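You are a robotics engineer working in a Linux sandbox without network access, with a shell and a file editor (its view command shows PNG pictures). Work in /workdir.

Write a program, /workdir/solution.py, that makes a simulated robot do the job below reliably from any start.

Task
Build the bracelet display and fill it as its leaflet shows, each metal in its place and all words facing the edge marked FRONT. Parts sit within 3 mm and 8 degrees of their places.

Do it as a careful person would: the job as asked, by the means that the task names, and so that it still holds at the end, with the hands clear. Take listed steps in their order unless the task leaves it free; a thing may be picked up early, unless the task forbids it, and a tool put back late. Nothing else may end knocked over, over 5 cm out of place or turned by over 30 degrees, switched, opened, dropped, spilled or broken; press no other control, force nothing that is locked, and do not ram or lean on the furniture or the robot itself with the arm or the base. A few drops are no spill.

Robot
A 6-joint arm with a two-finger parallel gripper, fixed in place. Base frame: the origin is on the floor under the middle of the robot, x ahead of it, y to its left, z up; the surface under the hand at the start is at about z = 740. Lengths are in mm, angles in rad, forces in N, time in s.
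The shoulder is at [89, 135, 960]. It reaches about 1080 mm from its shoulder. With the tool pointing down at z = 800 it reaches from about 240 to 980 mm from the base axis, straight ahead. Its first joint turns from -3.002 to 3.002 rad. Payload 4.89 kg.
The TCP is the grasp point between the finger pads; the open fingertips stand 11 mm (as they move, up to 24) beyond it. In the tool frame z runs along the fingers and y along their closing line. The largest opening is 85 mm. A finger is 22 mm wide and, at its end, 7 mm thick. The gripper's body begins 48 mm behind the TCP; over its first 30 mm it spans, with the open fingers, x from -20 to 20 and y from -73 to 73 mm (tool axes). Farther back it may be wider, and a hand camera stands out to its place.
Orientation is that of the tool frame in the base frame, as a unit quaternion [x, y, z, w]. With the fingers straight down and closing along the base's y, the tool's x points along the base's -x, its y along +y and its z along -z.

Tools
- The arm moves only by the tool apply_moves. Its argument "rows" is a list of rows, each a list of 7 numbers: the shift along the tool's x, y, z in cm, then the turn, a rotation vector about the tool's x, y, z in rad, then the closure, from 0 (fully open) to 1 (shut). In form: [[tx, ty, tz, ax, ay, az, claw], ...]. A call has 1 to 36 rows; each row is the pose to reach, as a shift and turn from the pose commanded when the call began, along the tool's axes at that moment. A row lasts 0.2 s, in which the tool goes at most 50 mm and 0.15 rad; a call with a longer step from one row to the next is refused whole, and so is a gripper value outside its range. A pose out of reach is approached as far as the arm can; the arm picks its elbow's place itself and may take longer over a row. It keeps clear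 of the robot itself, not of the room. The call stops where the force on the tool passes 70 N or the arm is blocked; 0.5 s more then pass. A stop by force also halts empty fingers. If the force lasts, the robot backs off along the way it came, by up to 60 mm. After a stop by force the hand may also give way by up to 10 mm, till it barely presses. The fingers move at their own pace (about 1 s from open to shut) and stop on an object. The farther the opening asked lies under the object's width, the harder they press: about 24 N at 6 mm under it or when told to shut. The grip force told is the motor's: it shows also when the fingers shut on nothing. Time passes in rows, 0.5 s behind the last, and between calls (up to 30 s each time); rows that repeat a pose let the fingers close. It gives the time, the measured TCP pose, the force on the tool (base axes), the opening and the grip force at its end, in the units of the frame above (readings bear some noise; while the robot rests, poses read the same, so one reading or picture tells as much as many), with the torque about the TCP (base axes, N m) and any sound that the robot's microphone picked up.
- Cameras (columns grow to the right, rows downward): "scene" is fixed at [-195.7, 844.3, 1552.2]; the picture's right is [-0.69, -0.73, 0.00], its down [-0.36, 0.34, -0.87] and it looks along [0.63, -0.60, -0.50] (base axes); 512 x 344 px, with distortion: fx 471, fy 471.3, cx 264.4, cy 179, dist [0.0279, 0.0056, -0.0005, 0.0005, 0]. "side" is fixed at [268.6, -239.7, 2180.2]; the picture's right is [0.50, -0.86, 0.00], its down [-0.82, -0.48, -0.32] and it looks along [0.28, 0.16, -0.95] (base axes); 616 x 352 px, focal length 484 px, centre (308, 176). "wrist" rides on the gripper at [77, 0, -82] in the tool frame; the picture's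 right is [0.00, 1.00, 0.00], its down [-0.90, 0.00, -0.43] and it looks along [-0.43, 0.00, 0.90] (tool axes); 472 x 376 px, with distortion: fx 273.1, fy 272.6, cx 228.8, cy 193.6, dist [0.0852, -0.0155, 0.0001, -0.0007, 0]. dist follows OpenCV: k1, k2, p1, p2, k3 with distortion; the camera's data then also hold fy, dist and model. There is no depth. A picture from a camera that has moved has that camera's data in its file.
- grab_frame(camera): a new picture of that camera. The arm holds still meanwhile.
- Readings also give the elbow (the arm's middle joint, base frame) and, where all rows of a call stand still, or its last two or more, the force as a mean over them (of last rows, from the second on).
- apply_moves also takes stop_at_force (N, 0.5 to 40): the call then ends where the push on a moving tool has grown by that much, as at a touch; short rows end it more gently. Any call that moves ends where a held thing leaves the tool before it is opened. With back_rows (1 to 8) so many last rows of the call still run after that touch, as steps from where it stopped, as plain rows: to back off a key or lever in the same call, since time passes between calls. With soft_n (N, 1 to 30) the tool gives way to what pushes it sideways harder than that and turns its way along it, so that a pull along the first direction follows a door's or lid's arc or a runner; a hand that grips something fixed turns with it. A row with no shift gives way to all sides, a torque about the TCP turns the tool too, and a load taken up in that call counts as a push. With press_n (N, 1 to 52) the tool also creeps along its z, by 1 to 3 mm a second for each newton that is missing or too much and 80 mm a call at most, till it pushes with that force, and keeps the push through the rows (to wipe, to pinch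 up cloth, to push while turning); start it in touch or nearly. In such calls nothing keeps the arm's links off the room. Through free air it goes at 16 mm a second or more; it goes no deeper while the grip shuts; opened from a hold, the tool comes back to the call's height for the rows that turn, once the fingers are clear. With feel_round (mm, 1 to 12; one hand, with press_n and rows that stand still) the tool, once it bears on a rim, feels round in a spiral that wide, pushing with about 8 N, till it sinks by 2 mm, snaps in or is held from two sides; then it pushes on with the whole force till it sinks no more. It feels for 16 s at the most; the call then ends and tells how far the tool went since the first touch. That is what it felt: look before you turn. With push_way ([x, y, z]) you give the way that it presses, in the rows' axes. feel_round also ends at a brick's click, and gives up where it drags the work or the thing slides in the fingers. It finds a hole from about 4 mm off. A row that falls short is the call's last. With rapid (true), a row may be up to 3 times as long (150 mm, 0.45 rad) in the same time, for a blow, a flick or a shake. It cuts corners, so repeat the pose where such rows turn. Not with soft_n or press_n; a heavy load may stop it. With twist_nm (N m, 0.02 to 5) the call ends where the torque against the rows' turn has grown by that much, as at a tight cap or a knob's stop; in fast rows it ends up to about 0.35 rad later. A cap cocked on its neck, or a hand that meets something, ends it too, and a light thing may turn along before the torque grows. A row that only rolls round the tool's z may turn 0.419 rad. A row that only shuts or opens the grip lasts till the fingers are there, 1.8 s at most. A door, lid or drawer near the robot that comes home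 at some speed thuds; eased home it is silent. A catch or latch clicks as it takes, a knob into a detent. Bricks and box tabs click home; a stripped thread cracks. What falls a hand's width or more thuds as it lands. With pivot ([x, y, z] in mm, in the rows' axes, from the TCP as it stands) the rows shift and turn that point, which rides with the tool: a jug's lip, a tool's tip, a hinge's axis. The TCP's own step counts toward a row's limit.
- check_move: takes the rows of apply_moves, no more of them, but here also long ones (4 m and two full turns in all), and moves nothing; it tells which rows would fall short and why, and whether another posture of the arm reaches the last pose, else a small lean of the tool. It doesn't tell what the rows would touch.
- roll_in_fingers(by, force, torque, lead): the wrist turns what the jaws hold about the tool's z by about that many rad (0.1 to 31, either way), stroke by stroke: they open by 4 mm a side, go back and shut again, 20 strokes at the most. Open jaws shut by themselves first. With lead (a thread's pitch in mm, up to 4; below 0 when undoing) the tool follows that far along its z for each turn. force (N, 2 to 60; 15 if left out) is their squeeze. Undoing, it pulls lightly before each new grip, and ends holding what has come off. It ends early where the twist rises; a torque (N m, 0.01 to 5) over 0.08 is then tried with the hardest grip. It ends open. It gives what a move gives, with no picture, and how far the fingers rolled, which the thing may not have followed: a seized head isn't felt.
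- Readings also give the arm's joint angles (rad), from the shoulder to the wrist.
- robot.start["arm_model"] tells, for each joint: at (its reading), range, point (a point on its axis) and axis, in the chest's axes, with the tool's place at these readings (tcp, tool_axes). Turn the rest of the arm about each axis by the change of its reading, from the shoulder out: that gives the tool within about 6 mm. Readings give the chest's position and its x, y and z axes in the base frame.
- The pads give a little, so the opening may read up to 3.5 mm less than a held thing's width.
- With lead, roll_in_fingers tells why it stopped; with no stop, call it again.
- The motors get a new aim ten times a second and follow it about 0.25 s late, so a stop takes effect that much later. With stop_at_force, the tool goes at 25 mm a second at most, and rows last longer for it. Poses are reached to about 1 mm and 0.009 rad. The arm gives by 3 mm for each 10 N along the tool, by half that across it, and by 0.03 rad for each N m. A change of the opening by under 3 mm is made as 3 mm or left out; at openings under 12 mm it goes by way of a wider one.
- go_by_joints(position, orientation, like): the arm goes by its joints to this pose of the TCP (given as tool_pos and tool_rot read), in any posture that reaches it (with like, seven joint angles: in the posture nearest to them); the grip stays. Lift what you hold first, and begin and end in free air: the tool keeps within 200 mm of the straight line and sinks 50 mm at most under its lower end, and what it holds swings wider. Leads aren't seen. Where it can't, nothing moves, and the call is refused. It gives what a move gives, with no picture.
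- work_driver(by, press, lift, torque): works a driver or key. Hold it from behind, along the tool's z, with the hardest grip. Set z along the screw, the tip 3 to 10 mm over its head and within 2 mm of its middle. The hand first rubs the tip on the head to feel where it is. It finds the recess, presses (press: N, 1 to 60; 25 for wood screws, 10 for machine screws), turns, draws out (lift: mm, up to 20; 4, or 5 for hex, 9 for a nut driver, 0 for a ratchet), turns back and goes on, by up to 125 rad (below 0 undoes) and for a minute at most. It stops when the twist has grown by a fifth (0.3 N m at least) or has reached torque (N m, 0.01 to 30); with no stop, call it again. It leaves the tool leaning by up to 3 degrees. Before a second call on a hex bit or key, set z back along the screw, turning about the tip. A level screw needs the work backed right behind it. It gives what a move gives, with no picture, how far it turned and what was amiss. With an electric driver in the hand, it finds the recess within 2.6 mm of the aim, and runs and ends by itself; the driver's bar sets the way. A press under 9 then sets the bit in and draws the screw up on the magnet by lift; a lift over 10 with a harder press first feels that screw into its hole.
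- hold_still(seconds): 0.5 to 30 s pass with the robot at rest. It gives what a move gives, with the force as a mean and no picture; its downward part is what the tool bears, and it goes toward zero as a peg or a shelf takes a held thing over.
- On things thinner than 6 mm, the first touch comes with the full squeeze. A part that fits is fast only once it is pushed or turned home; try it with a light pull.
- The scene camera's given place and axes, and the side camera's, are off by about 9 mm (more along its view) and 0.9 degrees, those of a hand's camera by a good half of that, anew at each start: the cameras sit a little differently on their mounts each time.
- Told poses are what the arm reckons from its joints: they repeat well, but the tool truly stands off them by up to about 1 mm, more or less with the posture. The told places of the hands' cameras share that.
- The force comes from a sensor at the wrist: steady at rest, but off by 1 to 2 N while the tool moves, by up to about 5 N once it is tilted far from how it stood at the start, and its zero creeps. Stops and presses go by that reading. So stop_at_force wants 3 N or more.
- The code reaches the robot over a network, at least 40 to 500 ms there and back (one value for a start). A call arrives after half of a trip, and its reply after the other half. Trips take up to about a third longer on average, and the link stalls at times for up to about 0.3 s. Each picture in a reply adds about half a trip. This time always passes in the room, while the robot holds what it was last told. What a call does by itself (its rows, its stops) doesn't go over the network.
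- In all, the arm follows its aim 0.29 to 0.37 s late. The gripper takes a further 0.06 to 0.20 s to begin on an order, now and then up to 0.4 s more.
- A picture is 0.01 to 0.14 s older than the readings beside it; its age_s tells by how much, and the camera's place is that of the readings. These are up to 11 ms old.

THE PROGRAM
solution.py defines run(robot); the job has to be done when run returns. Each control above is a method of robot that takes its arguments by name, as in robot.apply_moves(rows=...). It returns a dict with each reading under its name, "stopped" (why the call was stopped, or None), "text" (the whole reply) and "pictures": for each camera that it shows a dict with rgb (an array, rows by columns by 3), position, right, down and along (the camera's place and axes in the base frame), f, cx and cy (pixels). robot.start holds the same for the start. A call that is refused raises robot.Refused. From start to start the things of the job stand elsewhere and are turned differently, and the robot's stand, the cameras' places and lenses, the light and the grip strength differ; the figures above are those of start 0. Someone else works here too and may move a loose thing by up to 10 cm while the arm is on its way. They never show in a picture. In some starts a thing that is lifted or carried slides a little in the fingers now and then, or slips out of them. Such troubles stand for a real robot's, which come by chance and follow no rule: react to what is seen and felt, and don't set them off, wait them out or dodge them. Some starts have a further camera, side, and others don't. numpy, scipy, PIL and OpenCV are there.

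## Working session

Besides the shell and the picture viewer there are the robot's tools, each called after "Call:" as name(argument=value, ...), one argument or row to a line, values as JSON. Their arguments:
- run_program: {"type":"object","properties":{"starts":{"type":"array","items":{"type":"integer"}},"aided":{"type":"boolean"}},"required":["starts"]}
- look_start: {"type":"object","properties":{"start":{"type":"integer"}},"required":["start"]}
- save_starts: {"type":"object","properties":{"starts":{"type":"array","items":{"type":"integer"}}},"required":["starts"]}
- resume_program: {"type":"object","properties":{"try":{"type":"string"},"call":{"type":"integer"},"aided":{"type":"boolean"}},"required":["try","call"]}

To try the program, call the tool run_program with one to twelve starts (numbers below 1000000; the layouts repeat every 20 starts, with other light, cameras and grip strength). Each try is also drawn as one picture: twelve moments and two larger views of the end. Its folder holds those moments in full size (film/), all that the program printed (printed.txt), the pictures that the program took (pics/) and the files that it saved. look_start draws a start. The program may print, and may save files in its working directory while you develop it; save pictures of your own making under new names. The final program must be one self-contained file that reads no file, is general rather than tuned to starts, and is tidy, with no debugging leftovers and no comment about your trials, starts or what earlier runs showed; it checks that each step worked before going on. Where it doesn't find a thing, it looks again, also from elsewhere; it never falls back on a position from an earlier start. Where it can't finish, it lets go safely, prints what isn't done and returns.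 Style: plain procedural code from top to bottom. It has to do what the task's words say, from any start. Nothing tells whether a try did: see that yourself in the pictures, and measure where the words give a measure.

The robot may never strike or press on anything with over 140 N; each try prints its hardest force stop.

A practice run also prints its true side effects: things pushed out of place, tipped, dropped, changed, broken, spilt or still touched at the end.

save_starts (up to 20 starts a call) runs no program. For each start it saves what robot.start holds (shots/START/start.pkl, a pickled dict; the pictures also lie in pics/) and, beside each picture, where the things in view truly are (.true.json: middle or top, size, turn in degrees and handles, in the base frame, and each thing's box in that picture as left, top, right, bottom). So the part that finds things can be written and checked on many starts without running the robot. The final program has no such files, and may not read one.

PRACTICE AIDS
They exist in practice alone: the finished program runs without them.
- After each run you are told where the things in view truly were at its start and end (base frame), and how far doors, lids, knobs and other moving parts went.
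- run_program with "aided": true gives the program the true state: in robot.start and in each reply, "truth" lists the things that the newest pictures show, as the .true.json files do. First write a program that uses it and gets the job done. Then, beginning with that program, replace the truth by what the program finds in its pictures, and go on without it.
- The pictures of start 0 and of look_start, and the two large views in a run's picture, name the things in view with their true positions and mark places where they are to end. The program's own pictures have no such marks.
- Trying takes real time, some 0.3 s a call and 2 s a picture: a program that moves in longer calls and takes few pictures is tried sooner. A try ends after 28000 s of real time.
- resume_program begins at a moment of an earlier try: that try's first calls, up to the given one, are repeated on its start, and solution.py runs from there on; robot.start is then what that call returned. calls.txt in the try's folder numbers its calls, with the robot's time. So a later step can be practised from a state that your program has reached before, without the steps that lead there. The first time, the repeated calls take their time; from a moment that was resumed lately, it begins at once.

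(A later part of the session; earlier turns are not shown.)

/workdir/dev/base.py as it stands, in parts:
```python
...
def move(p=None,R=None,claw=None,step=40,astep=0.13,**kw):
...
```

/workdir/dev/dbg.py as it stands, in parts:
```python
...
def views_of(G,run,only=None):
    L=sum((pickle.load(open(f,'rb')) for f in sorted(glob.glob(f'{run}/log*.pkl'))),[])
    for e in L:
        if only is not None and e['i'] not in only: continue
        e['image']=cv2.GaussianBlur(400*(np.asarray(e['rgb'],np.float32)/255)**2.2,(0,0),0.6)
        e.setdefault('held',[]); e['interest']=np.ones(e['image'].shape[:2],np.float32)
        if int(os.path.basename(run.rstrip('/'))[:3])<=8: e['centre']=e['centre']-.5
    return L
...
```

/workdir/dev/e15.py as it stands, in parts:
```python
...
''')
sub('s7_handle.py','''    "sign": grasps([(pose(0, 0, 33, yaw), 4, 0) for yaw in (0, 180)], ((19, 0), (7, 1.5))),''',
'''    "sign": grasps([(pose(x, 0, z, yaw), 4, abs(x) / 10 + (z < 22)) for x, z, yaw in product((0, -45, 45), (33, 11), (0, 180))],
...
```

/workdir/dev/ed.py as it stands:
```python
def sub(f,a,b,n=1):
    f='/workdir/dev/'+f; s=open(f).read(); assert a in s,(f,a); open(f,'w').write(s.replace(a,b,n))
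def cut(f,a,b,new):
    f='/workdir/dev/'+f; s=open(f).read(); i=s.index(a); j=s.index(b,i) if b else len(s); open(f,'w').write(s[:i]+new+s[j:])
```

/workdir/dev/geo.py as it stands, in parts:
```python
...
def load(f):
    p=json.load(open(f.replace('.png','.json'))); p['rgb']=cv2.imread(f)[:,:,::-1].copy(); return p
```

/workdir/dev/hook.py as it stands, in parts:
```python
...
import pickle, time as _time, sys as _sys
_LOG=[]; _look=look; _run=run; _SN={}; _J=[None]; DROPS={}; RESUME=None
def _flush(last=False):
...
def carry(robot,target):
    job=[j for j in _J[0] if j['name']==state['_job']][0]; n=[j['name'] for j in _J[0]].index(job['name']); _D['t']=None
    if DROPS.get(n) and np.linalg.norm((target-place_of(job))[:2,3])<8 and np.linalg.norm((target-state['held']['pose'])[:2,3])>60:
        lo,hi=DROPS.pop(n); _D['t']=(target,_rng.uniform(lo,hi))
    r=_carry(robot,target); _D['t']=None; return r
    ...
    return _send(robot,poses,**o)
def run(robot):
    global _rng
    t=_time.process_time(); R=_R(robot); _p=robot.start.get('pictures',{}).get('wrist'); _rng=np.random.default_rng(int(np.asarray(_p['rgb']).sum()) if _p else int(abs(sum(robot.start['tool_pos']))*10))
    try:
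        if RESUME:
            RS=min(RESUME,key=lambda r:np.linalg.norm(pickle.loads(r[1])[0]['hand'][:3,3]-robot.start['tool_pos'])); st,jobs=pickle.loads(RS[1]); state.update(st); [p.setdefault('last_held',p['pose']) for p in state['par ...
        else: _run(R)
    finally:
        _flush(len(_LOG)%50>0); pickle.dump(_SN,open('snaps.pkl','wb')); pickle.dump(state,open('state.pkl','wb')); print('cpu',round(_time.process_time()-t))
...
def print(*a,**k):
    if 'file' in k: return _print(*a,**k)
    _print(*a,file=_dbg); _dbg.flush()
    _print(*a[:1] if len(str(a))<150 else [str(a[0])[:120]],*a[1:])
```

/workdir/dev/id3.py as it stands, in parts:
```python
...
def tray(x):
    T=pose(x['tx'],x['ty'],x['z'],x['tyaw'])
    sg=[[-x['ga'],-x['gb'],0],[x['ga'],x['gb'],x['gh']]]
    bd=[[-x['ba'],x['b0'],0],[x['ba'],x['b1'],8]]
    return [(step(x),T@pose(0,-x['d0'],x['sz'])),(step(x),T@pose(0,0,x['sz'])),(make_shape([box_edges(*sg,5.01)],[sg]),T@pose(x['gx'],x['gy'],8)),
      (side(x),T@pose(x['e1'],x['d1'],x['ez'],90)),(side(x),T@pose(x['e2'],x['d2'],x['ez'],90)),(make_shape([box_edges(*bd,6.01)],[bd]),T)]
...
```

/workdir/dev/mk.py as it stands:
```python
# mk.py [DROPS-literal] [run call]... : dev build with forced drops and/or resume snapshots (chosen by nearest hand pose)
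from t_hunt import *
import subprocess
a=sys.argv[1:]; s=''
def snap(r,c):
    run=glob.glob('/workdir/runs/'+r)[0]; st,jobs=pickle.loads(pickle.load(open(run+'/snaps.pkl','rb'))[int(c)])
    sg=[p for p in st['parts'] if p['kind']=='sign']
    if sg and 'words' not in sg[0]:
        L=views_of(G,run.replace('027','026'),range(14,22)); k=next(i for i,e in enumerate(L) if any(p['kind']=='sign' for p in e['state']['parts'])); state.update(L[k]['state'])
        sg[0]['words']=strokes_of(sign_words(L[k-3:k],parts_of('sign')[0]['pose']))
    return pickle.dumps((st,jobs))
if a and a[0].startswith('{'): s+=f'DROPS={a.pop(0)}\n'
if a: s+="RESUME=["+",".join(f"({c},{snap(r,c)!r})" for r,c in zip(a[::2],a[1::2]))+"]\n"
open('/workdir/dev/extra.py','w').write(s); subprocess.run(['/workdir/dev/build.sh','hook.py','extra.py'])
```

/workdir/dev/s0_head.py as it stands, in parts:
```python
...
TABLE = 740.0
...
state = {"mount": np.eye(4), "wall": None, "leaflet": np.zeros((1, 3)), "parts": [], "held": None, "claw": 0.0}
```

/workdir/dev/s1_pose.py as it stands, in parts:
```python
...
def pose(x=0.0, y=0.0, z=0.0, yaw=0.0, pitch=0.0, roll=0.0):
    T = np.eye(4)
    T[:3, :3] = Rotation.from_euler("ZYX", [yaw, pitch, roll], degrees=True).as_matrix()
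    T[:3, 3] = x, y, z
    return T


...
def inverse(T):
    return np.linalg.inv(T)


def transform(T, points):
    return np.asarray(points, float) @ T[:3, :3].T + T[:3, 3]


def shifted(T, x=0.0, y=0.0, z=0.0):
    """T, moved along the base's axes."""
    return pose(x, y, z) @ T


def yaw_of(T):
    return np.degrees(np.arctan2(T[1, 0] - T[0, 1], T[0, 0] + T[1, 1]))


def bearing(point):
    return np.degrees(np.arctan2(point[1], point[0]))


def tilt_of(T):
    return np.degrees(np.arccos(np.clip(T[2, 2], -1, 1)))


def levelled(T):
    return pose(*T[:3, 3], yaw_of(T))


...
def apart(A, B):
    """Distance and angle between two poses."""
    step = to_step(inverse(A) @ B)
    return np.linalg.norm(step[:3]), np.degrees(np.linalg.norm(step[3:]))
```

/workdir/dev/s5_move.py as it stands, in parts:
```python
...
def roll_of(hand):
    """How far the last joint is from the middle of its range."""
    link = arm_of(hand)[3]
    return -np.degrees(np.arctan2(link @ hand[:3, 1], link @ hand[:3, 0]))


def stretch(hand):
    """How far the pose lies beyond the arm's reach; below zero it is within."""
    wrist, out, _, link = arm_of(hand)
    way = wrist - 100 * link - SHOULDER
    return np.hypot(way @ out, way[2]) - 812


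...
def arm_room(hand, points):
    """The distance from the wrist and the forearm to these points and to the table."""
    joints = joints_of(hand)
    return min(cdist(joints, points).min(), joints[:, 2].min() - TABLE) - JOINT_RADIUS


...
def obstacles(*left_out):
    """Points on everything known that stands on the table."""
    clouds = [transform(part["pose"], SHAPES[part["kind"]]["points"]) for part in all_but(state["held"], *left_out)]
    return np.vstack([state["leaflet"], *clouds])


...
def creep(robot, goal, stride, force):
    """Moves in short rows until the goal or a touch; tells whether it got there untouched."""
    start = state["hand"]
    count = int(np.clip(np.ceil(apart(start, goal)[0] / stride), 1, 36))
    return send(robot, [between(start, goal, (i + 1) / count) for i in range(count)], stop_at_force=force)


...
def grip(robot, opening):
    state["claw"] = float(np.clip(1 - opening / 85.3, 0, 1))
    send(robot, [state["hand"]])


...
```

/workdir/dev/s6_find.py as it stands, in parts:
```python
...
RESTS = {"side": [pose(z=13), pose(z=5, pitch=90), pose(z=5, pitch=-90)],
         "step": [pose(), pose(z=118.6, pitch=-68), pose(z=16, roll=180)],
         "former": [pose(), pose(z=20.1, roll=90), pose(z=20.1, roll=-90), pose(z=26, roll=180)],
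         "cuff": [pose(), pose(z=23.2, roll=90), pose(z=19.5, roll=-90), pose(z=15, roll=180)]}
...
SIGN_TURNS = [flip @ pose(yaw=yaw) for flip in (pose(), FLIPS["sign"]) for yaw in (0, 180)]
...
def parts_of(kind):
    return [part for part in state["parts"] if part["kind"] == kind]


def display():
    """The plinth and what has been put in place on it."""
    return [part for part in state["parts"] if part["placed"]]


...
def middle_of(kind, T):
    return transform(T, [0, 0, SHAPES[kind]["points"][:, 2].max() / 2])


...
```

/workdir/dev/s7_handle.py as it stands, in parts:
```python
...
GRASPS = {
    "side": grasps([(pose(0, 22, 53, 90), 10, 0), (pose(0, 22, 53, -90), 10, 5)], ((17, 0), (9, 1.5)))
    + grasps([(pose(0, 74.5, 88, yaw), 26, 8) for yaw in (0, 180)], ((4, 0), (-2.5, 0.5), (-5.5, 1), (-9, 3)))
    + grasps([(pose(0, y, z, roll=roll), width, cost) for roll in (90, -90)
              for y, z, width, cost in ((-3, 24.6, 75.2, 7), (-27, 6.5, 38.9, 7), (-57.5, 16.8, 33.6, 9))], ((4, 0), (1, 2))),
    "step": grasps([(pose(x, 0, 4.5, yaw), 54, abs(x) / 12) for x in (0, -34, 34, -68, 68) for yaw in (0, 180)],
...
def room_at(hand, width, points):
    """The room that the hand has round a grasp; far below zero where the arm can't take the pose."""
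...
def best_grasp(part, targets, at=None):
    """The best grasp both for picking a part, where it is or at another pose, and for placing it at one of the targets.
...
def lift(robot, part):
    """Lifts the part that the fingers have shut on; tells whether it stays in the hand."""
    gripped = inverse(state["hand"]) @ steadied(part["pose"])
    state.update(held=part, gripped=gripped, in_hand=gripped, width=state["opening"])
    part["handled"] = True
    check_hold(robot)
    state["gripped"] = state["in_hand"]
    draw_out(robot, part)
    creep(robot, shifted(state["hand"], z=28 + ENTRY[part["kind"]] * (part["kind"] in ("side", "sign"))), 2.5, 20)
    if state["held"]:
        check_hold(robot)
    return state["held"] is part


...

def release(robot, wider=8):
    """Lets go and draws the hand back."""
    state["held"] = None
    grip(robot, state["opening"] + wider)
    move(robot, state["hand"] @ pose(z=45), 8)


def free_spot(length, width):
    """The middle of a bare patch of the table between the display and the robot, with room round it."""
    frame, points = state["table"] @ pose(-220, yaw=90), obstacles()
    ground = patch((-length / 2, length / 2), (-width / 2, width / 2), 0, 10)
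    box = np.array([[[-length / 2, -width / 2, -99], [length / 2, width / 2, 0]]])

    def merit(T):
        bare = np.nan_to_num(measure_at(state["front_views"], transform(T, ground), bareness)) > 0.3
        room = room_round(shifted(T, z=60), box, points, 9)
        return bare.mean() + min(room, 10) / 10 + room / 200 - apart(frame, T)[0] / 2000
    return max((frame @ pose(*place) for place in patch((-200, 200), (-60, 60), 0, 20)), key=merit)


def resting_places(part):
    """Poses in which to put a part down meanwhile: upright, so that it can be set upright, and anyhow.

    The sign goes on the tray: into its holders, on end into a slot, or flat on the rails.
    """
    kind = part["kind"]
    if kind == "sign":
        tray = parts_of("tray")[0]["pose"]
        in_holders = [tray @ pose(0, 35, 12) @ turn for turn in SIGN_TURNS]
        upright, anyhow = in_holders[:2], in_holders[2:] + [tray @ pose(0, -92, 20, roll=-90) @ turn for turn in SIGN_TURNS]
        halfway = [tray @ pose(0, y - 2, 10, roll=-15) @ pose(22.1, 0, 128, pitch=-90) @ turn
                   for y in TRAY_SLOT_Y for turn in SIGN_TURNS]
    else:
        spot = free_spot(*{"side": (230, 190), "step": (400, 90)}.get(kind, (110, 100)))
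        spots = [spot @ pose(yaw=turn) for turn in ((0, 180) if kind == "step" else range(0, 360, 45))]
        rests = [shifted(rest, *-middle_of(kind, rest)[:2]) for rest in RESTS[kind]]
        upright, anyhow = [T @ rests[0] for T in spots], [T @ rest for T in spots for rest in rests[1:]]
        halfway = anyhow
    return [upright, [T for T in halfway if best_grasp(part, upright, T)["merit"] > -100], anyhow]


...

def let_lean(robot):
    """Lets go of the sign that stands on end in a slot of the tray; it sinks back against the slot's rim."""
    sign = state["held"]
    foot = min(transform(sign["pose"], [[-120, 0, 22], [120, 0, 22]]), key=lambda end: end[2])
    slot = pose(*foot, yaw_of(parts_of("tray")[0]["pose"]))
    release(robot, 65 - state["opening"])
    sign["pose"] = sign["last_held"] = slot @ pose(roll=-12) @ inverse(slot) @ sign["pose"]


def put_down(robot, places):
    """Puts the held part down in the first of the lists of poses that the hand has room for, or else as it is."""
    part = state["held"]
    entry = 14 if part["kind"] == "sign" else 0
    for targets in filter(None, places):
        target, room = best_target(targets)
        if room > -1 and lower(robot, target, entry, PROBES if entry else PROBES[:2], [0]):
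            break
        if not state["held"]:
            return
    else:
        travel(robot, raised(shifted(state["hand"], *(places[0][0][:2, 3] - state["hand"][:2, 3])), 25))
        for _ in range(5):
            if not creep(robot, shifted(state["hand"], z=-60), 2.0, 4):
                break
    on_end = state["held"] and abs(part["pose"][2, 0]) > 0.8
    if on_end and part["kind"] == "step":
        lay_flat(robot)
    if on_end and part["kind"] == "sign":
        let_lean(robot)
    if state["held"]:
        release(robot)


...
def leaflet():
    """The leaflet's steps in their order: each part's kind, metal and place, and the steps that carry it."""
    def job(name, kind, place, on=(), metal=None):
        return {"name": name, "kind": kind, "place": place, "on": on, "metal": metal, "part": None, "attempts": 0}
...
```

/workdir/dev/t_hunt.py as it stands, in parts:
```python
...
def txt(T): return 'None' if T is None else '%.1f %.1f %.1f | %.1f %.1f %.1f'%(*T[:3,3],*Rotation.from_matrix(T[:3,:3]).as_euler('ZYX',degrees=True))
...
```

```bash
cd /workdir/dev; export OMP_NUM_THREADS=1 OPENBLAS_NUM_THREADS=1; cat > t_e16.py <<'E'
from t_hunt import *
import warnings; warnings.simplefilter('ignore')
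L=views_of(G,'/workdir/runs/029_start35',range(36,37)); state.update(L[36]['state']); sg=parts_of('sign')[0]; tray=parts_of('tray')[0]
seat=[levelled(display()[0]['pose'])@pose(0,74.6,115)]
print(txt(inverse(tray['pose'])@sg['pose']))
P=resting_places(sg); print([len(p) for p in P]); [print(txt(inverse(tray['pose'])@T)) for T in P[1]]
pts=obstacles(sg)
for name,tg in (('seat',seat),('up',P[0])):
  for T,n in ((sg['pose'],'true'),(min(P[1],key=lambda T:sum(apart(T,sg['pose']))),'plan')):
    b=best_grasp(sg,tg,T); print(name,n,b['merit'],b['room'],b.get('width'))
    if n=='true':
      for gr in GRASPS['sign']:
        if gr['width']<5 and gr['cost']<1.6 and tilt_of(T@gr['hand'])<66 and min(tilt_of(t@gr['hand']) for t in tg)<62:
            h=T@gr['hand']; t=min(tg,key=lambda t:tilt_of(t@gr['hand']))
            print('   ',txt(gr['hand']),'lean %.0f tilt %.0f roll %.0f stretch %.0f %.0f room %.0f | %.0f roll %.0f'%(tilt_of(h),tilt_of(t@gr['hand']),roll_of(h),stretch(h),stretch(h@pose(z=35)),room_at(h,4,pts),room_at(t@gr['hand'],4,pts),roll_of(t@gr['hand'])))
E
python3 t_e16.py
```

```text
-20.4 181.0 125.7 | -90.9 62.3 -90.5
[2, 4, 6]
-22.1 113.1 133.6 | -90.0 75.0 -90.0
-22.1 113.1 133.6 | 90.0 -75.0 90.0
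-22.1 155.1 133.6 | -90.0 75.0 -90.0
-22.1 155.1 133.6 | 90.0 -75.0 90.0
seat true -134.70071594325657 -14.654246071002532 4
    -4.7 0.0 35.7 | 0.0 -60.0 0.0 lean 40 tilt 60 roll -89 stretch 26 43 room -100 | 0 roll -107
    -4.3 0.0 36.3 | 0.0 -52.5 0.0 lean 46 tilt 53 roll -87 stretch 13 29 room -100 | 0 roll -102
    -3.8 0.0 36.8 | 0.0 -45.0 0.0 lean 51 tilt 45 roll -85 stretch 0 15 room -100 | 0 roll -98
    -3.3 0.0 37.3 | 0.0 -37.5 0.0 lean 58 tilt 38 roll -82 stretch -13 1 room -100 | 24 roll -94
    -2.7 0.0 37.7 | 0.0 -30.0 0.0 lean 64 tilt 30 roll -79 stretch -25 -13 room -100 | 30 roll -91
    -15.1 0.0 41.7 | 0.0 -60.0 0.0 lean 40 tilt 60 roll -89 stretch 31 49 room -100 | 0 roll -109
    -13.8 0.0 43.6 | 0.0 -52.5 0.0 lean 46 tilt 53 roll -87 stretch 18 35 room -100 | 0 roll -103
    -12.3 0.0 45.3 | 0.0 -45.0 0.0 lean 51 tilt 45 roll -84 stretch 5 20 room -100 | 21 roll -99
    -10.6 0.0 46.8 | 0.0 -37.5 0.0 lean 58 tilt 38 roll -82 stretch -8 5 room -100 | 43 roll -95
    -8.7 0.0 48.1 | 0.0 -30.0 0.0 lean 64 tilt 30 roll -78 stretch -21 -8 room -100 | 50 roll -92
    -2.7 0.0 37.7 | 180.0 30.0 0.0 lean 64 tilt 30 roll 101 stretch -25 -13 room -100 | 30 roll 89
    -3.3 0.0 37.3 | 180.0 37.5 0.0 lean 58 tilt 38 roll 98 stretch -13 1 room -100 | 27 roll 86
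    -3.8 0.0 36.8 | 180.0 45.0 0.0 lean 51 tilt 45 roll 95 stretch 0 15 room -100 | 26 roll 82
    -4.3 0.0 36.3 | 180.0 52.5 0.0 lean 46 tilt 53 roll 93 stretch 13 29 room -100 | 26 roll 78
    -4.7 0.0 35.7 | 180.0 60.0 0.0 lean 40 tilt 60 roll 91 stretch 26 43 room -100 | 26 roll 73
    -8.7 0.0 48.1 | 180.0 30.0 0.0 lean 64 tilt 30 roll 102 stretch -21 -8 room -100 | 50 roll 88
    -10.6 0.0 46.8 | 180.0 37.5 0.0 lean 58 tilt 38 roll 98 stretch -8 5 room -100 | 43 roll 85
    -12.3 0.0 45.3 | 180.0 45.0 0.0 lean 51 tilt 45 roll 96 stretch 5 20 room -100 | 37 roll 81
    -13.8 0.0 43.6 | 180.0 52.5 0.0 lean 46 tilt 53 roll 93 stretch 18 35 room -100 | 34 roll 77
    -15.1 0.0 41.7 | 180.0 60.0 0.0 lean 40 tilt 60 roll 91 stretch 31 49 room -100 | 31 roll 71
    -4.7 0.0 13.7 | 0.0 -60.0 0.0 lean 40 tilt 60 roll -91 stretch 28 45 room -100 | 0 roll -107
    -4.3 0.0 14.3 | 0.0 -52.5 0.0 lean 46 tilt 53 roll -89 stretch 14 30 room -100 | 0 roll -102
    -3.8 0.0 14.8 | 0.0 -45.0 0.0 lean 51 tilt 45 roll -87 stretch 1 15 room -100 | 0 roll -98
    -3.3 0.0 15.3 | 0.0 -37.5 0.0 lean 58 tilt 38 roll -84 stretch -13 -0 room -100 | 0 roll -94
    -2.7 0.0 15.7 | 0.0 -30.0 0.0 lean 64 tilt 30 roll -81 stretch -26 -14 room -100 | 9 roll -91
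    -2.7 0.0 15.7 | 180.0 30.0 0.0 lean 64 tilt 30 roll 99 stretch -26 -14 room -100 | 11 roll 89
    -3.3 0.0 15.3 | 180.0 37.5 0.0 lean 58 tilt 38 roll 96 stretch -13 -0 room -100 | 11 roll 86
    -3.8 0.0 14.8 | 180.0 45.0 0.0 lean 51 tilt 45 roll 93 stretch 1 15 room -100 | 11 roll 82
    -4.3 0.0 14.3 | 180.0 52.5 0.0 lean 46 tilt 53 roll 91 stretch 14 30 room -100 | 11 roll 78
    -4.7 0.0 13.7 | 180.0 60.0 0.0 lean 40 tilt 60 roll 89 stretch 28 45 room -100 | 7 roll 73
seat plan -9.467574340669378 19.586034687516154 4
up true -134.69944354831713 -14.654246071002532 4
    -4.7 0.0 35.7 | 0.0 -60.0 0.0 lean 40 tilt 60 roll -89 stretch 26 43 room -100 | -36 roll 106
    -4.3 0.0 36.3 | 0.0 -52.5 0.0 lean 46 tilt 52 roll -87 stretch 13 29 room -100 | -11 roll 101
    -3.8 0.0 36.8 | 0.0 -45.0 0.0 lean 51 tilt 45 roll -85 stretch 0 15 room -100 | 0 roll 97
    -3.3 0.0 37.3 | 0.0 -37.5 0.0 lean 58 tilt 37 roll -82 stretch -13 1 room -100 | 0 roll 93
    -2.7 0.0 37.7 | 0.0 -30.0 0.0 lean 64 tilt 30 roll -79 stretch -25 -13 room -100 | 17 roll 91
    -15.1 0.0 41.7 | 0.0 -60.0 0.0 lean 40 tilt 60 roll -89 stretch 31 49 room -100 | -27 roll 108
    -13.8 0.0 43.6 | 0.0 -52.5 0.0 lean 46 tilt 52 roll -87 stretch 18 35 room -100 | -4 roll 102
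    -12.3 0.0 45.3 | 0.0 -45.0 0.0 lean 51 tilt 45 roll -84 stretch 5 20 room -100 | 0 roll 98
    -10.6 0.0 46.8 | 0.0 -37.5 0.0 lean 58 tilt 37 roll -82 stretch -8 5 room -100 | 0 roll 94
    -8.7 0.0 48.1 | 0.0 -30.0 0.0 lean 64 tilt 30 roll -78 stretch -21 -8 room -100 | 21 roll 91
    -2.7 0.0 37.7 | 180.0 30.0 0.0 lean 64 tilt 30 roll 101 stretch -25 -13 room -100 | 17 roll -89
    -3.3 0.0 37.3 | 180.0 37.5 0.0 lean 58 tilt 37 roll 98 stretch -13 1 room -100 | 16 roll -87
    -3.8 0.0 36.8 | 180.0 45.0 0.0 lean 51 tilt 45 roll 95 stretch 0 15 room -100 | 15 roll -83
    -4.3 0.0 36.3 | 180.0 52.5 0.0 lean 46 tilt 52 roll 93 stretch 13 29 room -100 | -11 roll -79
    -4.7 0.0 35.7 | 180.0 60.0 0.0 lean 40 tilt 60 roll 91 stretch 26 43 room -100 | -36 roll -74
    -8.7 0.0 48.1 | 180.0 30.0 0.0 lean 64 tilt 30 roll 102 stretch -21 -8 room -100 | 26 roll -89
    -10.6 0.0 46.8 | 180.0 37.5 0.0 lean 58 tilt 37 roll 98 stretch -8 5 room -100 | 25 roll -86
    -12.3 0.0 45.3 | 180.0 45.0 0.0 lean 51 tilt 45 roll 96 stretch 5 20 room -100 | 22 roll -82
    -13.8 0.0 43.6 | 180.0 52.5 0.0 lean 46 tilt 52 roll 93 stretch 18 35 room -100 | -4 roll -78
    -15.1 0.0 41.7 | 180.0 60.0 0.0 lean 40 tilt 60 roll 91 stretch 31 49 room -100 | -27 roll -72
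    -4.7 0.0 13.7 | 0.0 -60.0 0.0 lean 40 tilt 60 roll -91 stretch 28 45 room -100 | -97 roll 106
    -4.3 0.0 14.3 | 0.0 -52.5 0.0 lean 46 tilt 52 roll -89 stretch 14 30 room -100 | -53 roll 101
    -3.8 0.0 14.8 | 0.0 -45.0 0.0 lean 51 tilt 45 roll -87 stretch 1 15 room -100 | -6 roll 97
    -3.3 0.0 15.3 | 0.0 -37.5 0.0 lean 58 tilt 37 roll -84 stretch -13 -0 room -100 | 0 roll 93
    -2.7 0.0 15.7 | 0.0 -30.0 0.0 lean 64 tilt 30 roll -81 stretch -26 -14 room -100 | 0 roll 91
    -2.7 0.0 15.7 | 180.0 30.0 0.0 lean 64 tilt 30 roll 99 stretch -26 -14 room -100 | 0 roll -89
    -3.3 0.0 15.3 | 180.0 37.5 0.0 lean 58 tilt 37 roll 96 stretch -13 -0 room -100 | 0 roll -87
    -3.8 0.0 14.8 | 180.0 45.0 0.0 lean 51 tilt 45 roll 93 stretch 1 15 room -100 | -6 roll -83
    -4.3 0.0 14.3 | 180.0 52.5 0.0 lean 46 tilt 52 roll 91 stretch 14 30 room -100 | -33 roll -79
    -4.7 0.0 13.7 | 180.0 60.0 0.0 lean 40 tilt 60 roll 89 stretch 28 45 room -100 | -56 roll -74
up plan -9.466301945729956 15.389924440652322 4
```

```bash
cd /workdir/dev; export OMP_NUM_THREADS=1 OPENBLAS_NUM_THREADS=1; cat ed.py; cat > e16.py <<'E'
from ed import *
f='s7_handle.py'
s=open(f).read()
a=s.index('def let_lean(robot):'); b=s.index('def put_down(robot, places):')
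s=s[:a]+s[b:]
s=s.replace('''def resting_places(part):''','''def leant_back(T):
    """The pose in which the sign, set on end into a slot of the tray at pose T, leans against the slot's rim."""
    foot = min(transform(T, [[-120, 0, 22], [120, 0, 22]]), key=lambda end: end[2])
    slot = pose(*foot, yaw_of(parts_of("tray")[0]["pose"]))
    return slot @ pose(roll=-12) @ inverse(slot) @ T


def resting_places(part):''')
s=s.replace('''        halfway = [tray @ pose(0, y - 2, 10, roll=-15) @ pose(22.1, 0, 128, pitch=-90) @ turn
                   for y in TRAY_SLOT_Y for turn in SIGN_TURNS]
    else:
        spot = free_spot(*{"side": (230, 190), "step": (400, 90)}.get(kind, (110, 100)))
        spots = [spot @ pose(yaw=turn) for turn in ((0, 180) if kind == "step" else range(0, 360, 45))]
        rests = [shifted(rest, *-middle_of(kind, rest)[:2]) for rest in RESTS[kind]]
        upright, anyhow = [T @ rests[0] for T in spots], [T @ rest for T in spots for rest in rests[1:]]
        halfway = anyhow
    return [upright, [T for T in halfway if best_grasp(part, upright, T)["merit"] > -100], anyhow]
''','''        on_end = [tray @ pose(0, y - 2, 10, roll=-15) @ pose(22.1, 0, 128, pitch=-90) @ turn
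                  for y in TRAY_SLOT_Y for turn in SIGN_TURNS]
        return [upright, [T for T in on_end if best_grasp(part, upright, leant_back(T))["merit"] > -100], anyhow]
    spot = free_spot(*{"side": (230, 190), "step": (400, 90)}.get(kind, (110, 100)))
    spots = [spot @ pose(yaw=turn) for turn in ((0, 180) if kind == "step" else range(0, 360, 45))]
    rests = [shifted(rest, *-middle_of(kind, rest)[:2]) for rest in RESTS[kind]]
    upright, anyhow = [T @ rests[0] for T in spots], [T @ rest for T in spots for rest in rests[1:]]
    return [upright, [T for T in anyhow if best_grasp(part, upright, T)["merit"] > -100], anyhow]
''')
s=s.replace('''        let_lean(robot)
''','''        creep(robot, leant_back(part["pose"]) @ inverse(state["in_hand"]), 1.5, 8)
''')
open(f,'w').write(s)
E
python3 e16.py; ls ../runs | tr '\n' ' '; du -sh ../runs; df -h /workdir | tail -1
```

```text
def sub(f,a,b,n=1):
    f='/workdir/dev/'+f; s=open(f).read(); assert a in s,(f,a); open(f,'w').write(s.replace(a,b,n))
def cut(f,a,b,new):
    f='/workdir/dev/'+f; s=open(f).read(); i=s.index(a); j=s.index(b,i) if b else len(s); open(f,'w').write(s[:i]+new+s[j:])
002_start1 003_start0 004_start0 005_start0 006_start1 007_start0 007_start10 007_start2 007_start3 007_start4 007_start5 007_start6 007_start7 007_start8 007_start9 008_start11 008_start12 008_start13 008_start14 008_start15 008_start16 008_start17 008_start18 008_start19 009_start3 010_start0 010_start3 011_start0 011_start1 011_start2 011_start3 012_start1 012_start2 012_start3 012_start4 012_start5 012_start6 012_start7 012_start8 012_start9 013_start0 013_start1 013_start2 013_start3 013_start4 013_start5 013_start6 013_start7 013_start8 013_start9 014_start10 014_start11 014_start12 014_start13 014_start14 014_start15 014_start16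 014_start17 014_start18 014_start19 015_start2 015_start4 015_start7 015_start9 016_start0 016_start5 016_start7 017_start0 017_start7 018_start0 019_start10 019_start7 020_start21 020_start22 020_start23 020_start24 020_start27 020_start28 021_start0 021_start3 021_start5 021_start6 022_start11 022_start12 022_start16 022_start9 023_start9 024_start11 025_start25 025_start26 025_start29 025_start30 025_start31 025_start32 026_start33 026_start34 026_start35 026_start36 027_start35 028_start35 029_start35 16G	../runs
/dev/vda        252G   18G   64G  22% /
```

```bash
cd /workdir/dev; export OMP_NUM_THREADS=1 OPENBLAS_NUM_THREADS=1; ls ../shots | tr '\n' ' '; ls ../shots/3 ../shots/3/pics; cat > t_e16.py <<'E'
from t_hunt import *
import warnings,json; warnings.simplefilter('ignore')
L=views_of(G,'/workdir/runs/029_start35',range(36,37)); S0=pickle.dumps(L[36]['state'])
for n in range(20):
    fs=glob.glob(f'/workdir/shots/{n}/pics/*scene*.true.json')
    if not fs: continue
    t=json.load(open(fs[0])); t=t.get('things',t) if isinstance(t,dict) else t
    sides=np.mean([x['centre'] for x in t if 'stepped' in x['name']],0); steps=np.mean([x['centre'] for x in t if 'display step' in x['name']],0); pl=[x for x in t if 'plinth' in x['name']][0]
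    state.update(pickle.loads(S0)); sg=parts_of('sign')[0]; tray=parts_of('tray')[0]
    yaw=bearing(sides-steps)-90; T=pose(*steps[:2],TABLE,yaw)@pose(y=70); M=pose(*pl['centre'][:2],TABLE,pl['yaw'])@inverse(display()[0]['pose'])
    M2=pose(*pl['centre'][:2],TABLE,yaw+90)@inverse(pose(*display()[0]['pose'][:3,3],yaw_of(tray['pose'])+90))
    tray['pose']=T; state['leaflet']=transform(M2,state['leaflet']); state['wall']=None
    for p in display(): p['pose']=M@p['pose']
    seat=[levelled(display()[0]['pose'])@pose(0,74.6,115)]
    P=resting_places(sg)
    print(n,txt(T)[:26],len(P[1]),'seat',[round(best_grasp(sg,seat,leant_back(X))['merit']) for X in P[1]],'from rails',[round(best_grasp(sg,P[1],X)['merit']) for X in P[2][2:]])
E
python3 t_e16.py
```

```text
0 1 10 11 12 13 14 15 16 17 18 19 2 3 4 5 6 7 8 9 ../shots/3:
pics
start.pkl

../shots/3/pics:
000_scene.json
000_scene.png
000_scene.true.json
000_side.json
000_side.png
000_side.true.json
000_wrist.json
000_wrist.png
000_wrist.true.json
0 676.4 315.4 740.0 | -97.5  4 seat [-10, -10, -10, -10] from rails [-7, -7, -7, -7]
1 244.1 714.9 740.0 | -45.1  4 seat [-10, -10, -15, -15] from rails [-7, -7, -7, -7]
2 679.0 219.5 740.0 | -91.7  4 seat [-10, -10, -10, -10] from rails [-7, -7, -7, -7]
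3 338.7 688.8 740.0 | -44.1  2 seat [-215, -15] from rails [-7, -7, -7, -7]
4 227.3 735.6 740.0 | -42.0  2 seat [-11, -11] from rails [-7, -7, -7, -7]
5 314.7 717.8 740.0 | -44.6  2 seat [-17, -17] from rails [-7, -7, -7, -7]
6 676.8 196.1 740.0 | -94.5  4 seat [-10, -10, -10, -10] from rails [-7, -7, -7, -7]
7 223.2 732.8 740.0 | -45.8  2 seat [-10, -10] from rails [-7, -7, -7, -7]
8 284.9 671.5 740.0 | -47.2  4 seat [-10, -10, -11, -11] from rails [-7, -7, -7, -7]
9 304.5 730.6 740.0 | -37.4  0 seat [] from rails [-999, -999, -999, -999]
10 267.7 698.6 740.0 | -36.1  0 seat [] from rails [-999, -999, -999, -999]
11 348.0 617.0 740.0 | -45.0  4 seat [-15, -10, -215, -19] from rails [-7, -7, -7, -7]
12 290.2 667.4 740.0 | -35.6  0 seat [] from rails [-999, -999, -999, -999]
13 349.9 682.6 740.0 | -44.9  2 seat [-15, -15] from rails [-7, -7, -7, -7]
14 287.7 672.8 740.0 | -43.5  4 seat [-10, -10, -18, -18] from rails [-7, -7, -7, -7]
15 682.9 284.0 740.0 | -86.7  2 seat [-10, -10] from rails [-7, -7, -7, -7]
16 334.3 627.1 740.0 | -42.0  2 seat [-10, -10] from rails [-7, -7, -7, -7]
17 388.0 575.4 740.0 | -34.9  0 seat [] from rails [-999, -999, -999, -999]
18 750.7 -282.3 740.0 | -140. 4 seat [-10, -15, -15, -215] from rails [-7, -7, -7, -7]
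19 206.5 760.5 740.0 | -43.8  2 seat [-10, -10] from rails [-7, -7, -7, -7]
```

```bash
cd /workdir/dev; export OMP_NUM_THREADS=1 OPENBLAS_NUM_THREADS=1; cp t_e16.py t_e16b.py; sed -i 's/for n in range(20)/for n in (9,12,17)/' t_e16b.py; cat >> t_e16b.py <<'E'
    pts=obstacles(sg)
    for turn in SIGN_TURNS[:1]:
      T=leant_back(tray['pose']@pose(0,80,10,roll=-15)@pose(22.1,0,128,pitch=-90)@turn); tg=P[0]
      for gr in GRASPS['sign']:
        if gr['width']<5 and gr['cost']<0.5 and tilt_of(T@gr['hand'])<66 and min(tilt_of(t@gr['hand']) for t in tg)<50:
            h=T@gr['hand']; t=min(tg,key=lambda t:tilt_of(t@gr['hand']))
            print('   ',txt(gr['hand']),'lean %.0f tilt %.0f roll %.0f stretch %.0f %.0f room %.0f arm %.0f | %.0f roll %.0f'%(tilt_of(h),tilt_of(t@gr['hand']),roll_of(h),stretch(h),stretch(h@pose(z=35)),room_at(h,4,pts),arm_room(h,pts),room_at(t@gr['hand'],4,pts),roll_of(t@gr['hand'])))
    for turn in SIGN_TURNS[2:3]:
      T=leant_back(tray['pose']@pose(0,80,10,roll=-15)@pose(22.1,0,128,pitch=-90)@turn); tg=P[0]
      for gr in GRASPS['sign']:
        if gr['width']<5 and gr['cost']<0.5 and tilt_of(T@gr['hand'])<60 and min(tilt_of(t@gr['hand']) for t in tg)<50:
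            h=T@gr['hand']; t=min(tg,key=lambda t:tilt_of(t@gr['hand']))
            print('   *',txt(gr['hand']),'lean %.0f tilt %.0f roll %.0f stretch %.0f %.0f room %.0f arm %.0f| %.0f roll %.0f'%(tilt_of(h),tilt_of(t@gr['hand']),roll_of(h),stretch(h),stretch(h@pose(z=35)),room_at(h,4,pts),arm_room(h,pts),room_at(t@gr['hand'],4,pts),roll_of(t@gr['hand'])))
E
python3 t_e16b.py
```

```text
9 304.5 730.6 740.0 | -37.4  0 seat [] from rails [-999, -999, -999, -999]
    2.7 0.0 37.7 | 0.0 30.0 0.0 lean 64 tilt 30 roll -117 stretch 154 179 room -100 arm 145 | 17 roll -89
    3.3 0.0 37.3 | 0.0 37.5 0.0 lean 57 tilt 38 roll -112 stretch 153 177 room -100 arm 136 | 16 roll -87
    3.8 0.0 36.8 | 0.0 45.0 0.0 lean 51 tilt 45 roll -109 stretch 151 175 room -100 arm 126 | 16 roll -84
    3.8 -0.0 36.8 | 180.0 -45.0 0.0 lean 51 tilt 45 roll 71 stretch 151 175 room -100 arm 126 | 0 roll 96
    3.3 -0.0 37.3 | 180.0 -37.5 0.0 lean 57 tilt 38 roll 68 stretch 153 177 room -100 arm 136 | 16 roll 93
    2.7 -0.0 37.7 | 180.0 -30.0 0.0 lean 64 tilt 30 roll 63 stretch 154 179 room -100 arm 145 | 17 roll 91
   * -3.8 0.0 36.8 | 0.0 -45.0 0.0 lean 51 tilt 45 roll -85 stretch 47 61 room -100 arm 20| 16 roll -118
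   * -3.3 0.0 37.3 | 0.0 -37.5 0.0 lean 57 tilt 38 roll -82 stretch 35 48 room -100 arm 18| 17 roll -113
   * -3.3 0.0 37.3 | 180.0 37.5 0.0 lean 57 tilt 38 roll 98 stretch 35 48 room -100 arm 18| 17 roll 67
   * -3.8 0.0 36.8 | 180.0 45.0 0.0 lean 51 tilt 45 roll 95 stretch 47 61 room -100 arm 20| 16 roll 62
12 290.2 667.4 740.0 | -35.6  0 seat [] from rails [-999, -999, -999, -999]
    2.7 0.0 37.7 | 0.0 30.0 0.0 lean 64 tilt 30 roll -115 stretch 84 108 room -100 arm 154 | 17 roll -85
    3.3 0.0 37.3 | 0.0 37.5 0.0 lean 57 tilt 38 roll -111 stretch 83 107 room -100 arm 144 | 16 roll -82
    3.8 0.0 36.8 | 0.0 45.0 0.0 lean 51 tilt 45 roll -107 stretch 82 106 room -100 arm 133 | 16 roll -78
    3.8 -0.0 36.8 | 180.0 -45.0 0.0 lean 51 tilt 45 roll 73 stretch 82 106 room -100 arm 133 | 0 roll 102
    3.3 -0.0 37.3 | 180.0 -37.5 0.0 lean 57 tilt 38 roll 69 stretch 83 107 room -100 arm 144 | 14 roll 98
    2.7 -0.0 37.7 | 180.0 -30.0 0.0 lean 64 tilt 30 roll 65 stretch 84 108 room -100 arm 154 | 17 roll 95
   * -3.8 0.0 36.8 | 0.0 -45.0 0.0 lean 51 tilt 45 roll -81 stretch -5 11 room -100 arm 10| 16 roll -115
   * -3.3 0.0 37.3 | 0.0 -37.5 0.0 lean 57 tilt 38 roll -78 stretch -15 -0 room -100 arm 7| 17 roll -111
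   * -3.3 0.0 37.3 | 180.0 37.5 0.0 lean 57 tilt 38 roll 102 stretch -15 -0 room -100 arm 7| 17 roll 69
   * -3.8 0.0 36.8 | 180.0 45.0 0.0 lean 51 tilt 45 roll 99 stretch -5 11 room -100 arm 10| 16 roll 65
17 388.0 575.4 740.0 | -34.9  0 seat [] from rails [-999, -999, -999, -999]
    2.7 0.0 37.7 | 0.0 30.0 0.0 lean 64 tilt 30 roll -105 stretch 4 26 room -100 arm 90 | 17 roll -71
    3.3 0.0 37.3 | 0.0 37.5 0.0 lean 57 tilt 38 roll -102 stretch 8 30 room -100 arm 83 | 16 roll -67
    3.8 0.0 36.8 | 0.0 45.0 0.0 lean 51 tilt 45 roll -99 stretch 12 34 room -100 arm 77 | 16 roll -62
    3.8 -0.0 36.8 | 180.0 -45.0 0.0 lean 51 tilt 45 roll 81 stretch 12 34 room -100 arm 77 | 16 roll 118
    3.3 -0.0 37.3 | 180.0 -37.5 0.0 lean 57 tilt 38 roll 78 stretch 8 30 room -100 arm 83 | 16 roll 113
    2.7 -0.0 37.7 | 180.0 -30.0 0.0 lean 64 tilt 30 roll 75 stretch 4 26 room -100 arm 90 | 17 roll 109
   * -3.8 0.0 36.8 | 0.0 -45.0 0.0 lean 51 tilt 45 roll -71 stretch -6 14 room -100 arm -33| 16 roll -102
   * -3.3 0.0 37.3 | 0.0 -37.5 0.0 lean 57 tilt 38 roll -68 stretch -11 8 room -100 arm -36| 17 roll -98
   * -3.3 0.0 37.3 | 180.0 37.5 0.0 lean 57 tilt 38 roll 112 stretch -11 8 room -100 arm -36| 17 roll 82
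   * -3.8 0.0 36.8 | 180.0 45.0 0.0 lean 51 tilt 45 roll 109 stretch -6 14 room -100 arm -33| 16 roll 78
```

```bash
cd /workdir/dev; export OMP_NUM_THREADS=1 OPENBLAS_NUM_THREADS=1; cat > e17.py <<'E'
from ed import *
f='s7_handle.py'
cut(f,'def leant_back(T):','def resting_places','''def leaning_on_rim(T):
    """The pose into which the sign sinks when it is set on end into a slot of the tray at pose T."""
    foot, top = sorted(transform(T, [[-120, 0, 22], [120, 0, 22]]), key=lambda end: end[2])
    slot = pose(*foot, bearing(top - foot))
    return slot @ pose(pitch=12) @ inverse(slot) @ T


''')
sub(f,'leant_back(','leaning_on_rim(',9)
sub(f,'''        on_end = [tray @ pose(0, y - 2, 10, roll=-15) @ pose(22.1, 0, 128, pitch=-90) @ turn
                  for y in TRAY_SLOT_Y for turn in SIGN_TURNS]''','''        on_end = [tray @ pose(0, y + 2 * way, 10, roll=15 * way) @ pose(22.1, 0, 128, pitch=-90) @ turn
                  for y, way, turn in product(TRAY_SLOT_Y, (1, -1), SIGN_TURNS)]''')
E
python3 e17.py; sed -i 's/leant_back/leaning_on_rim/' t_e16.py; sed -i "s/'seat',\[round(best_grasp(sg,seat,leaning_on_rim(X))\['merit'\]) for X in P\[1\]\],//; s/\[round(best_grasp(sg,P\[1\],X)\['merit'\]) for X in P\[2\]\[2:\]\]/[g(best_grasp(sg,P[1],X),X) for X in P[2][2:4]]/" t_e16.py; sed -i "2a def g(b,T): return '%.1f'%b['merit']+(' r%.1f x%d lean %.0f tilt %.0f y%.0f'%(b['room'],b['hand'][0,3],tilt_of(T@b['hand']),tilt_of(b['target']@b['hand']),(inverse(tray['pose'])@b['target'])[1,3]) if 'hand' in b else '')" t_e16.py; time python3 t_e16.py
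```

```text
0 676.4 315.4 740.0 | -97.5  12 from rails ['-7.3 r6.0 x-11 lean 38 tilt 38 y113', '-7.3 r6.0 x11 lean 38 tilt 38 y113']
1 244.1 714.9 740.0 | -45.1  12 from rails ['-7.3 r6.0 x-11 lean 38 tilt 38 y113', '-7.3 r6.0 x11 lean 38 tilt 38 y113']
2 679.0 219.5 740.0 | -91.7  12 from rails ['-7.3 r6.0 x-11 lean 38 tilt 38 y113', '-7.3 r6.0 x11 lean 38 tilt 38 y113']
3 338.7 688.8 740.0 | -44.1  10 from rails ['-7.3 r6.0 x-11 lean 38 tilt 38 y113', '-7.3 r6.0 x11 lean 38 tilt 38 y113']
4 227.3 735.6 740.0 | -42.0  10 from rails ['-7.3 r6.0 x-11 lean 38 tilt 38 y113', '-7.3 r6.0 x11 lean 38 tilt 38 y113']
5 314.7 717.8 740.0 | -44.6  10 from rails ['-7.3 r6.0 x-11 lean 38 tilt 38 y113', '-7.3 r6.0 x11 lean 38 tilt 38 y113']
6 676.8 196.1 740.0 | -94.5  12 from rails ['-7.3 r6.0 x-11 lean 38 tilt 38 y113', '-7.3 r6.0 x11 lean 38 tilt 38 y113']
7 223.2 732.8 740.0 | -45.8  10 from rails ['-7.3 r6.0 x-11 lean 38 tilt 38 y113', '-7.3 r6.0 x11 lean 38 tilt 38 y113']
8 284.9 671.5 740.0 | -47.2  12 from rails ['-7.3 r6.0 x-11 lean 38 tilt 38 y113', '-7.3 r6.0 x11 lean 38 tilt 38 y113']
9 304.5 730.6 740.0 | -37.4  8 from rails ['-15.5 r2.9 x14 lean 53 tilt 53 y51', '-15.5 r2.9 x-14 lean 52 tilt 53 y51']
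10 267.7 698.6 740.0 | -36.1  8 from rails ['-15.5 r2.9 x-14 lean 52 tilt 53 y51', '-15.5 r2.9 x14 lean 53 tilt 52 y51']
11 348.0 617.0 740.0 | -45.0  12 from rails ['-7.3 r6.0 x-11 lean 38 tilt 38 y113', '-7.3 r6.0 x11 lean 38 tilt 38 y113']
12 290.2 667.4 740.0 | -35.6  8 from rails ['-15.5 r2.9 x-14 lean 52 tilt 53 y51', '-15.5 r2.9 x14 lean 53 tilt 52 y51']
13 349.9 682.6 740.0 | -44.9  10 from rails ['-7.3 r6.0 x-11 lean 38 tilt 38 y113', '-7.3 r6.0 x11 lean 38 tilt 38 y113']
14 287.7 672.8 740.0 | -43.5  12 from rails ['-7.3 r6.0 x-11 lean 38 tilt 38 y113', '-7.3 r6.0 x11 lean 38 tilt 38 y113']
15 682.9 284.0 740.0 | -86.7  10 from rails ['-7.3 r6.0 x-11 lean 38 tilt 38 y113', '-7.3 r6.0 x11 lean 38 tilt 38 y113']
16 334.3 627.1 740.0 | -42.0  10 from rails ['-7.3 r6.0 x-11 lean 38 tilt 38 y113', '-7.3 r6.0 x11 lean 38 tilt 38 y113']
17 388.0 575.4 740.0 | -34.9  8 from rails ['-10.6 r5.9 x-47 lean 45 tilt 30 y51', '-10.6 r5.9 x47 lean 45 tilt 30 y51']
18 750.7 -282.3 740.0 | -140. 12 from rails ['-7.3 r6.0 x-11 lean 38 tilt 38 y113', '-7.3 r6.0 x11 lean 38 tilt 38 y113']
19 206.5 760.5 740.0 | -43.8  10 from rails ['-7.3 r6.0 x-11 lean 38 tilt 38 y113', '-7.3 r6.0 x11 lean 38 tilt 38 y113']
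real	1m2.183s
user	0m58.962s
sys	0m1.078s
```

```bash
cd /workdir/dev; export OMP_NUM_THREADS=1 OPENBLAS_NUM_THREADS=1; cat > e18.py <<'E'
from ed import *
f='s7_handle.py'
cut(f,'def release(robot','def free_spot','''def release(robot, back=45):
    """Lets go and draws the hand back."""
    state["held"] = None
    grip(robot, state["opening"] + 8)
    move(robot, state["hand"] @ pose(z=back), 8)


''')
sub(f,'''    if state["held"]:
        release(robot)
''','''    if state["held"]:
        release(robot, 90 if on_end else 45)
''')
sub('hook.py','RESUME=None','RESUME=None; ONLY=None; _leaflet=leaflet')
sub('hook.py',"n=[j['name'] for j in _J[0]].index(job['name'])","n=[j['name'] for j in _leaflet()].index(job['name'])")
sub('hook.py',"def run(robot):","def leaflet(): return [j for i,j in enumerate(_leaflet()) if not ONLY or i in ONLY]\ndef run(robot):")
sub('mk.py',"if a: s+=\"RESUME","if a and a[0].startswith('['): s+=f'ONLY={a.pop(0)}\\n'\nif a: s+=\"RESUME")
E
python3 e18.py; python3 mk.py '{16:(60,300)}' '[0,1,2,3,16]'
```

```text
2022 ../solution.py
```

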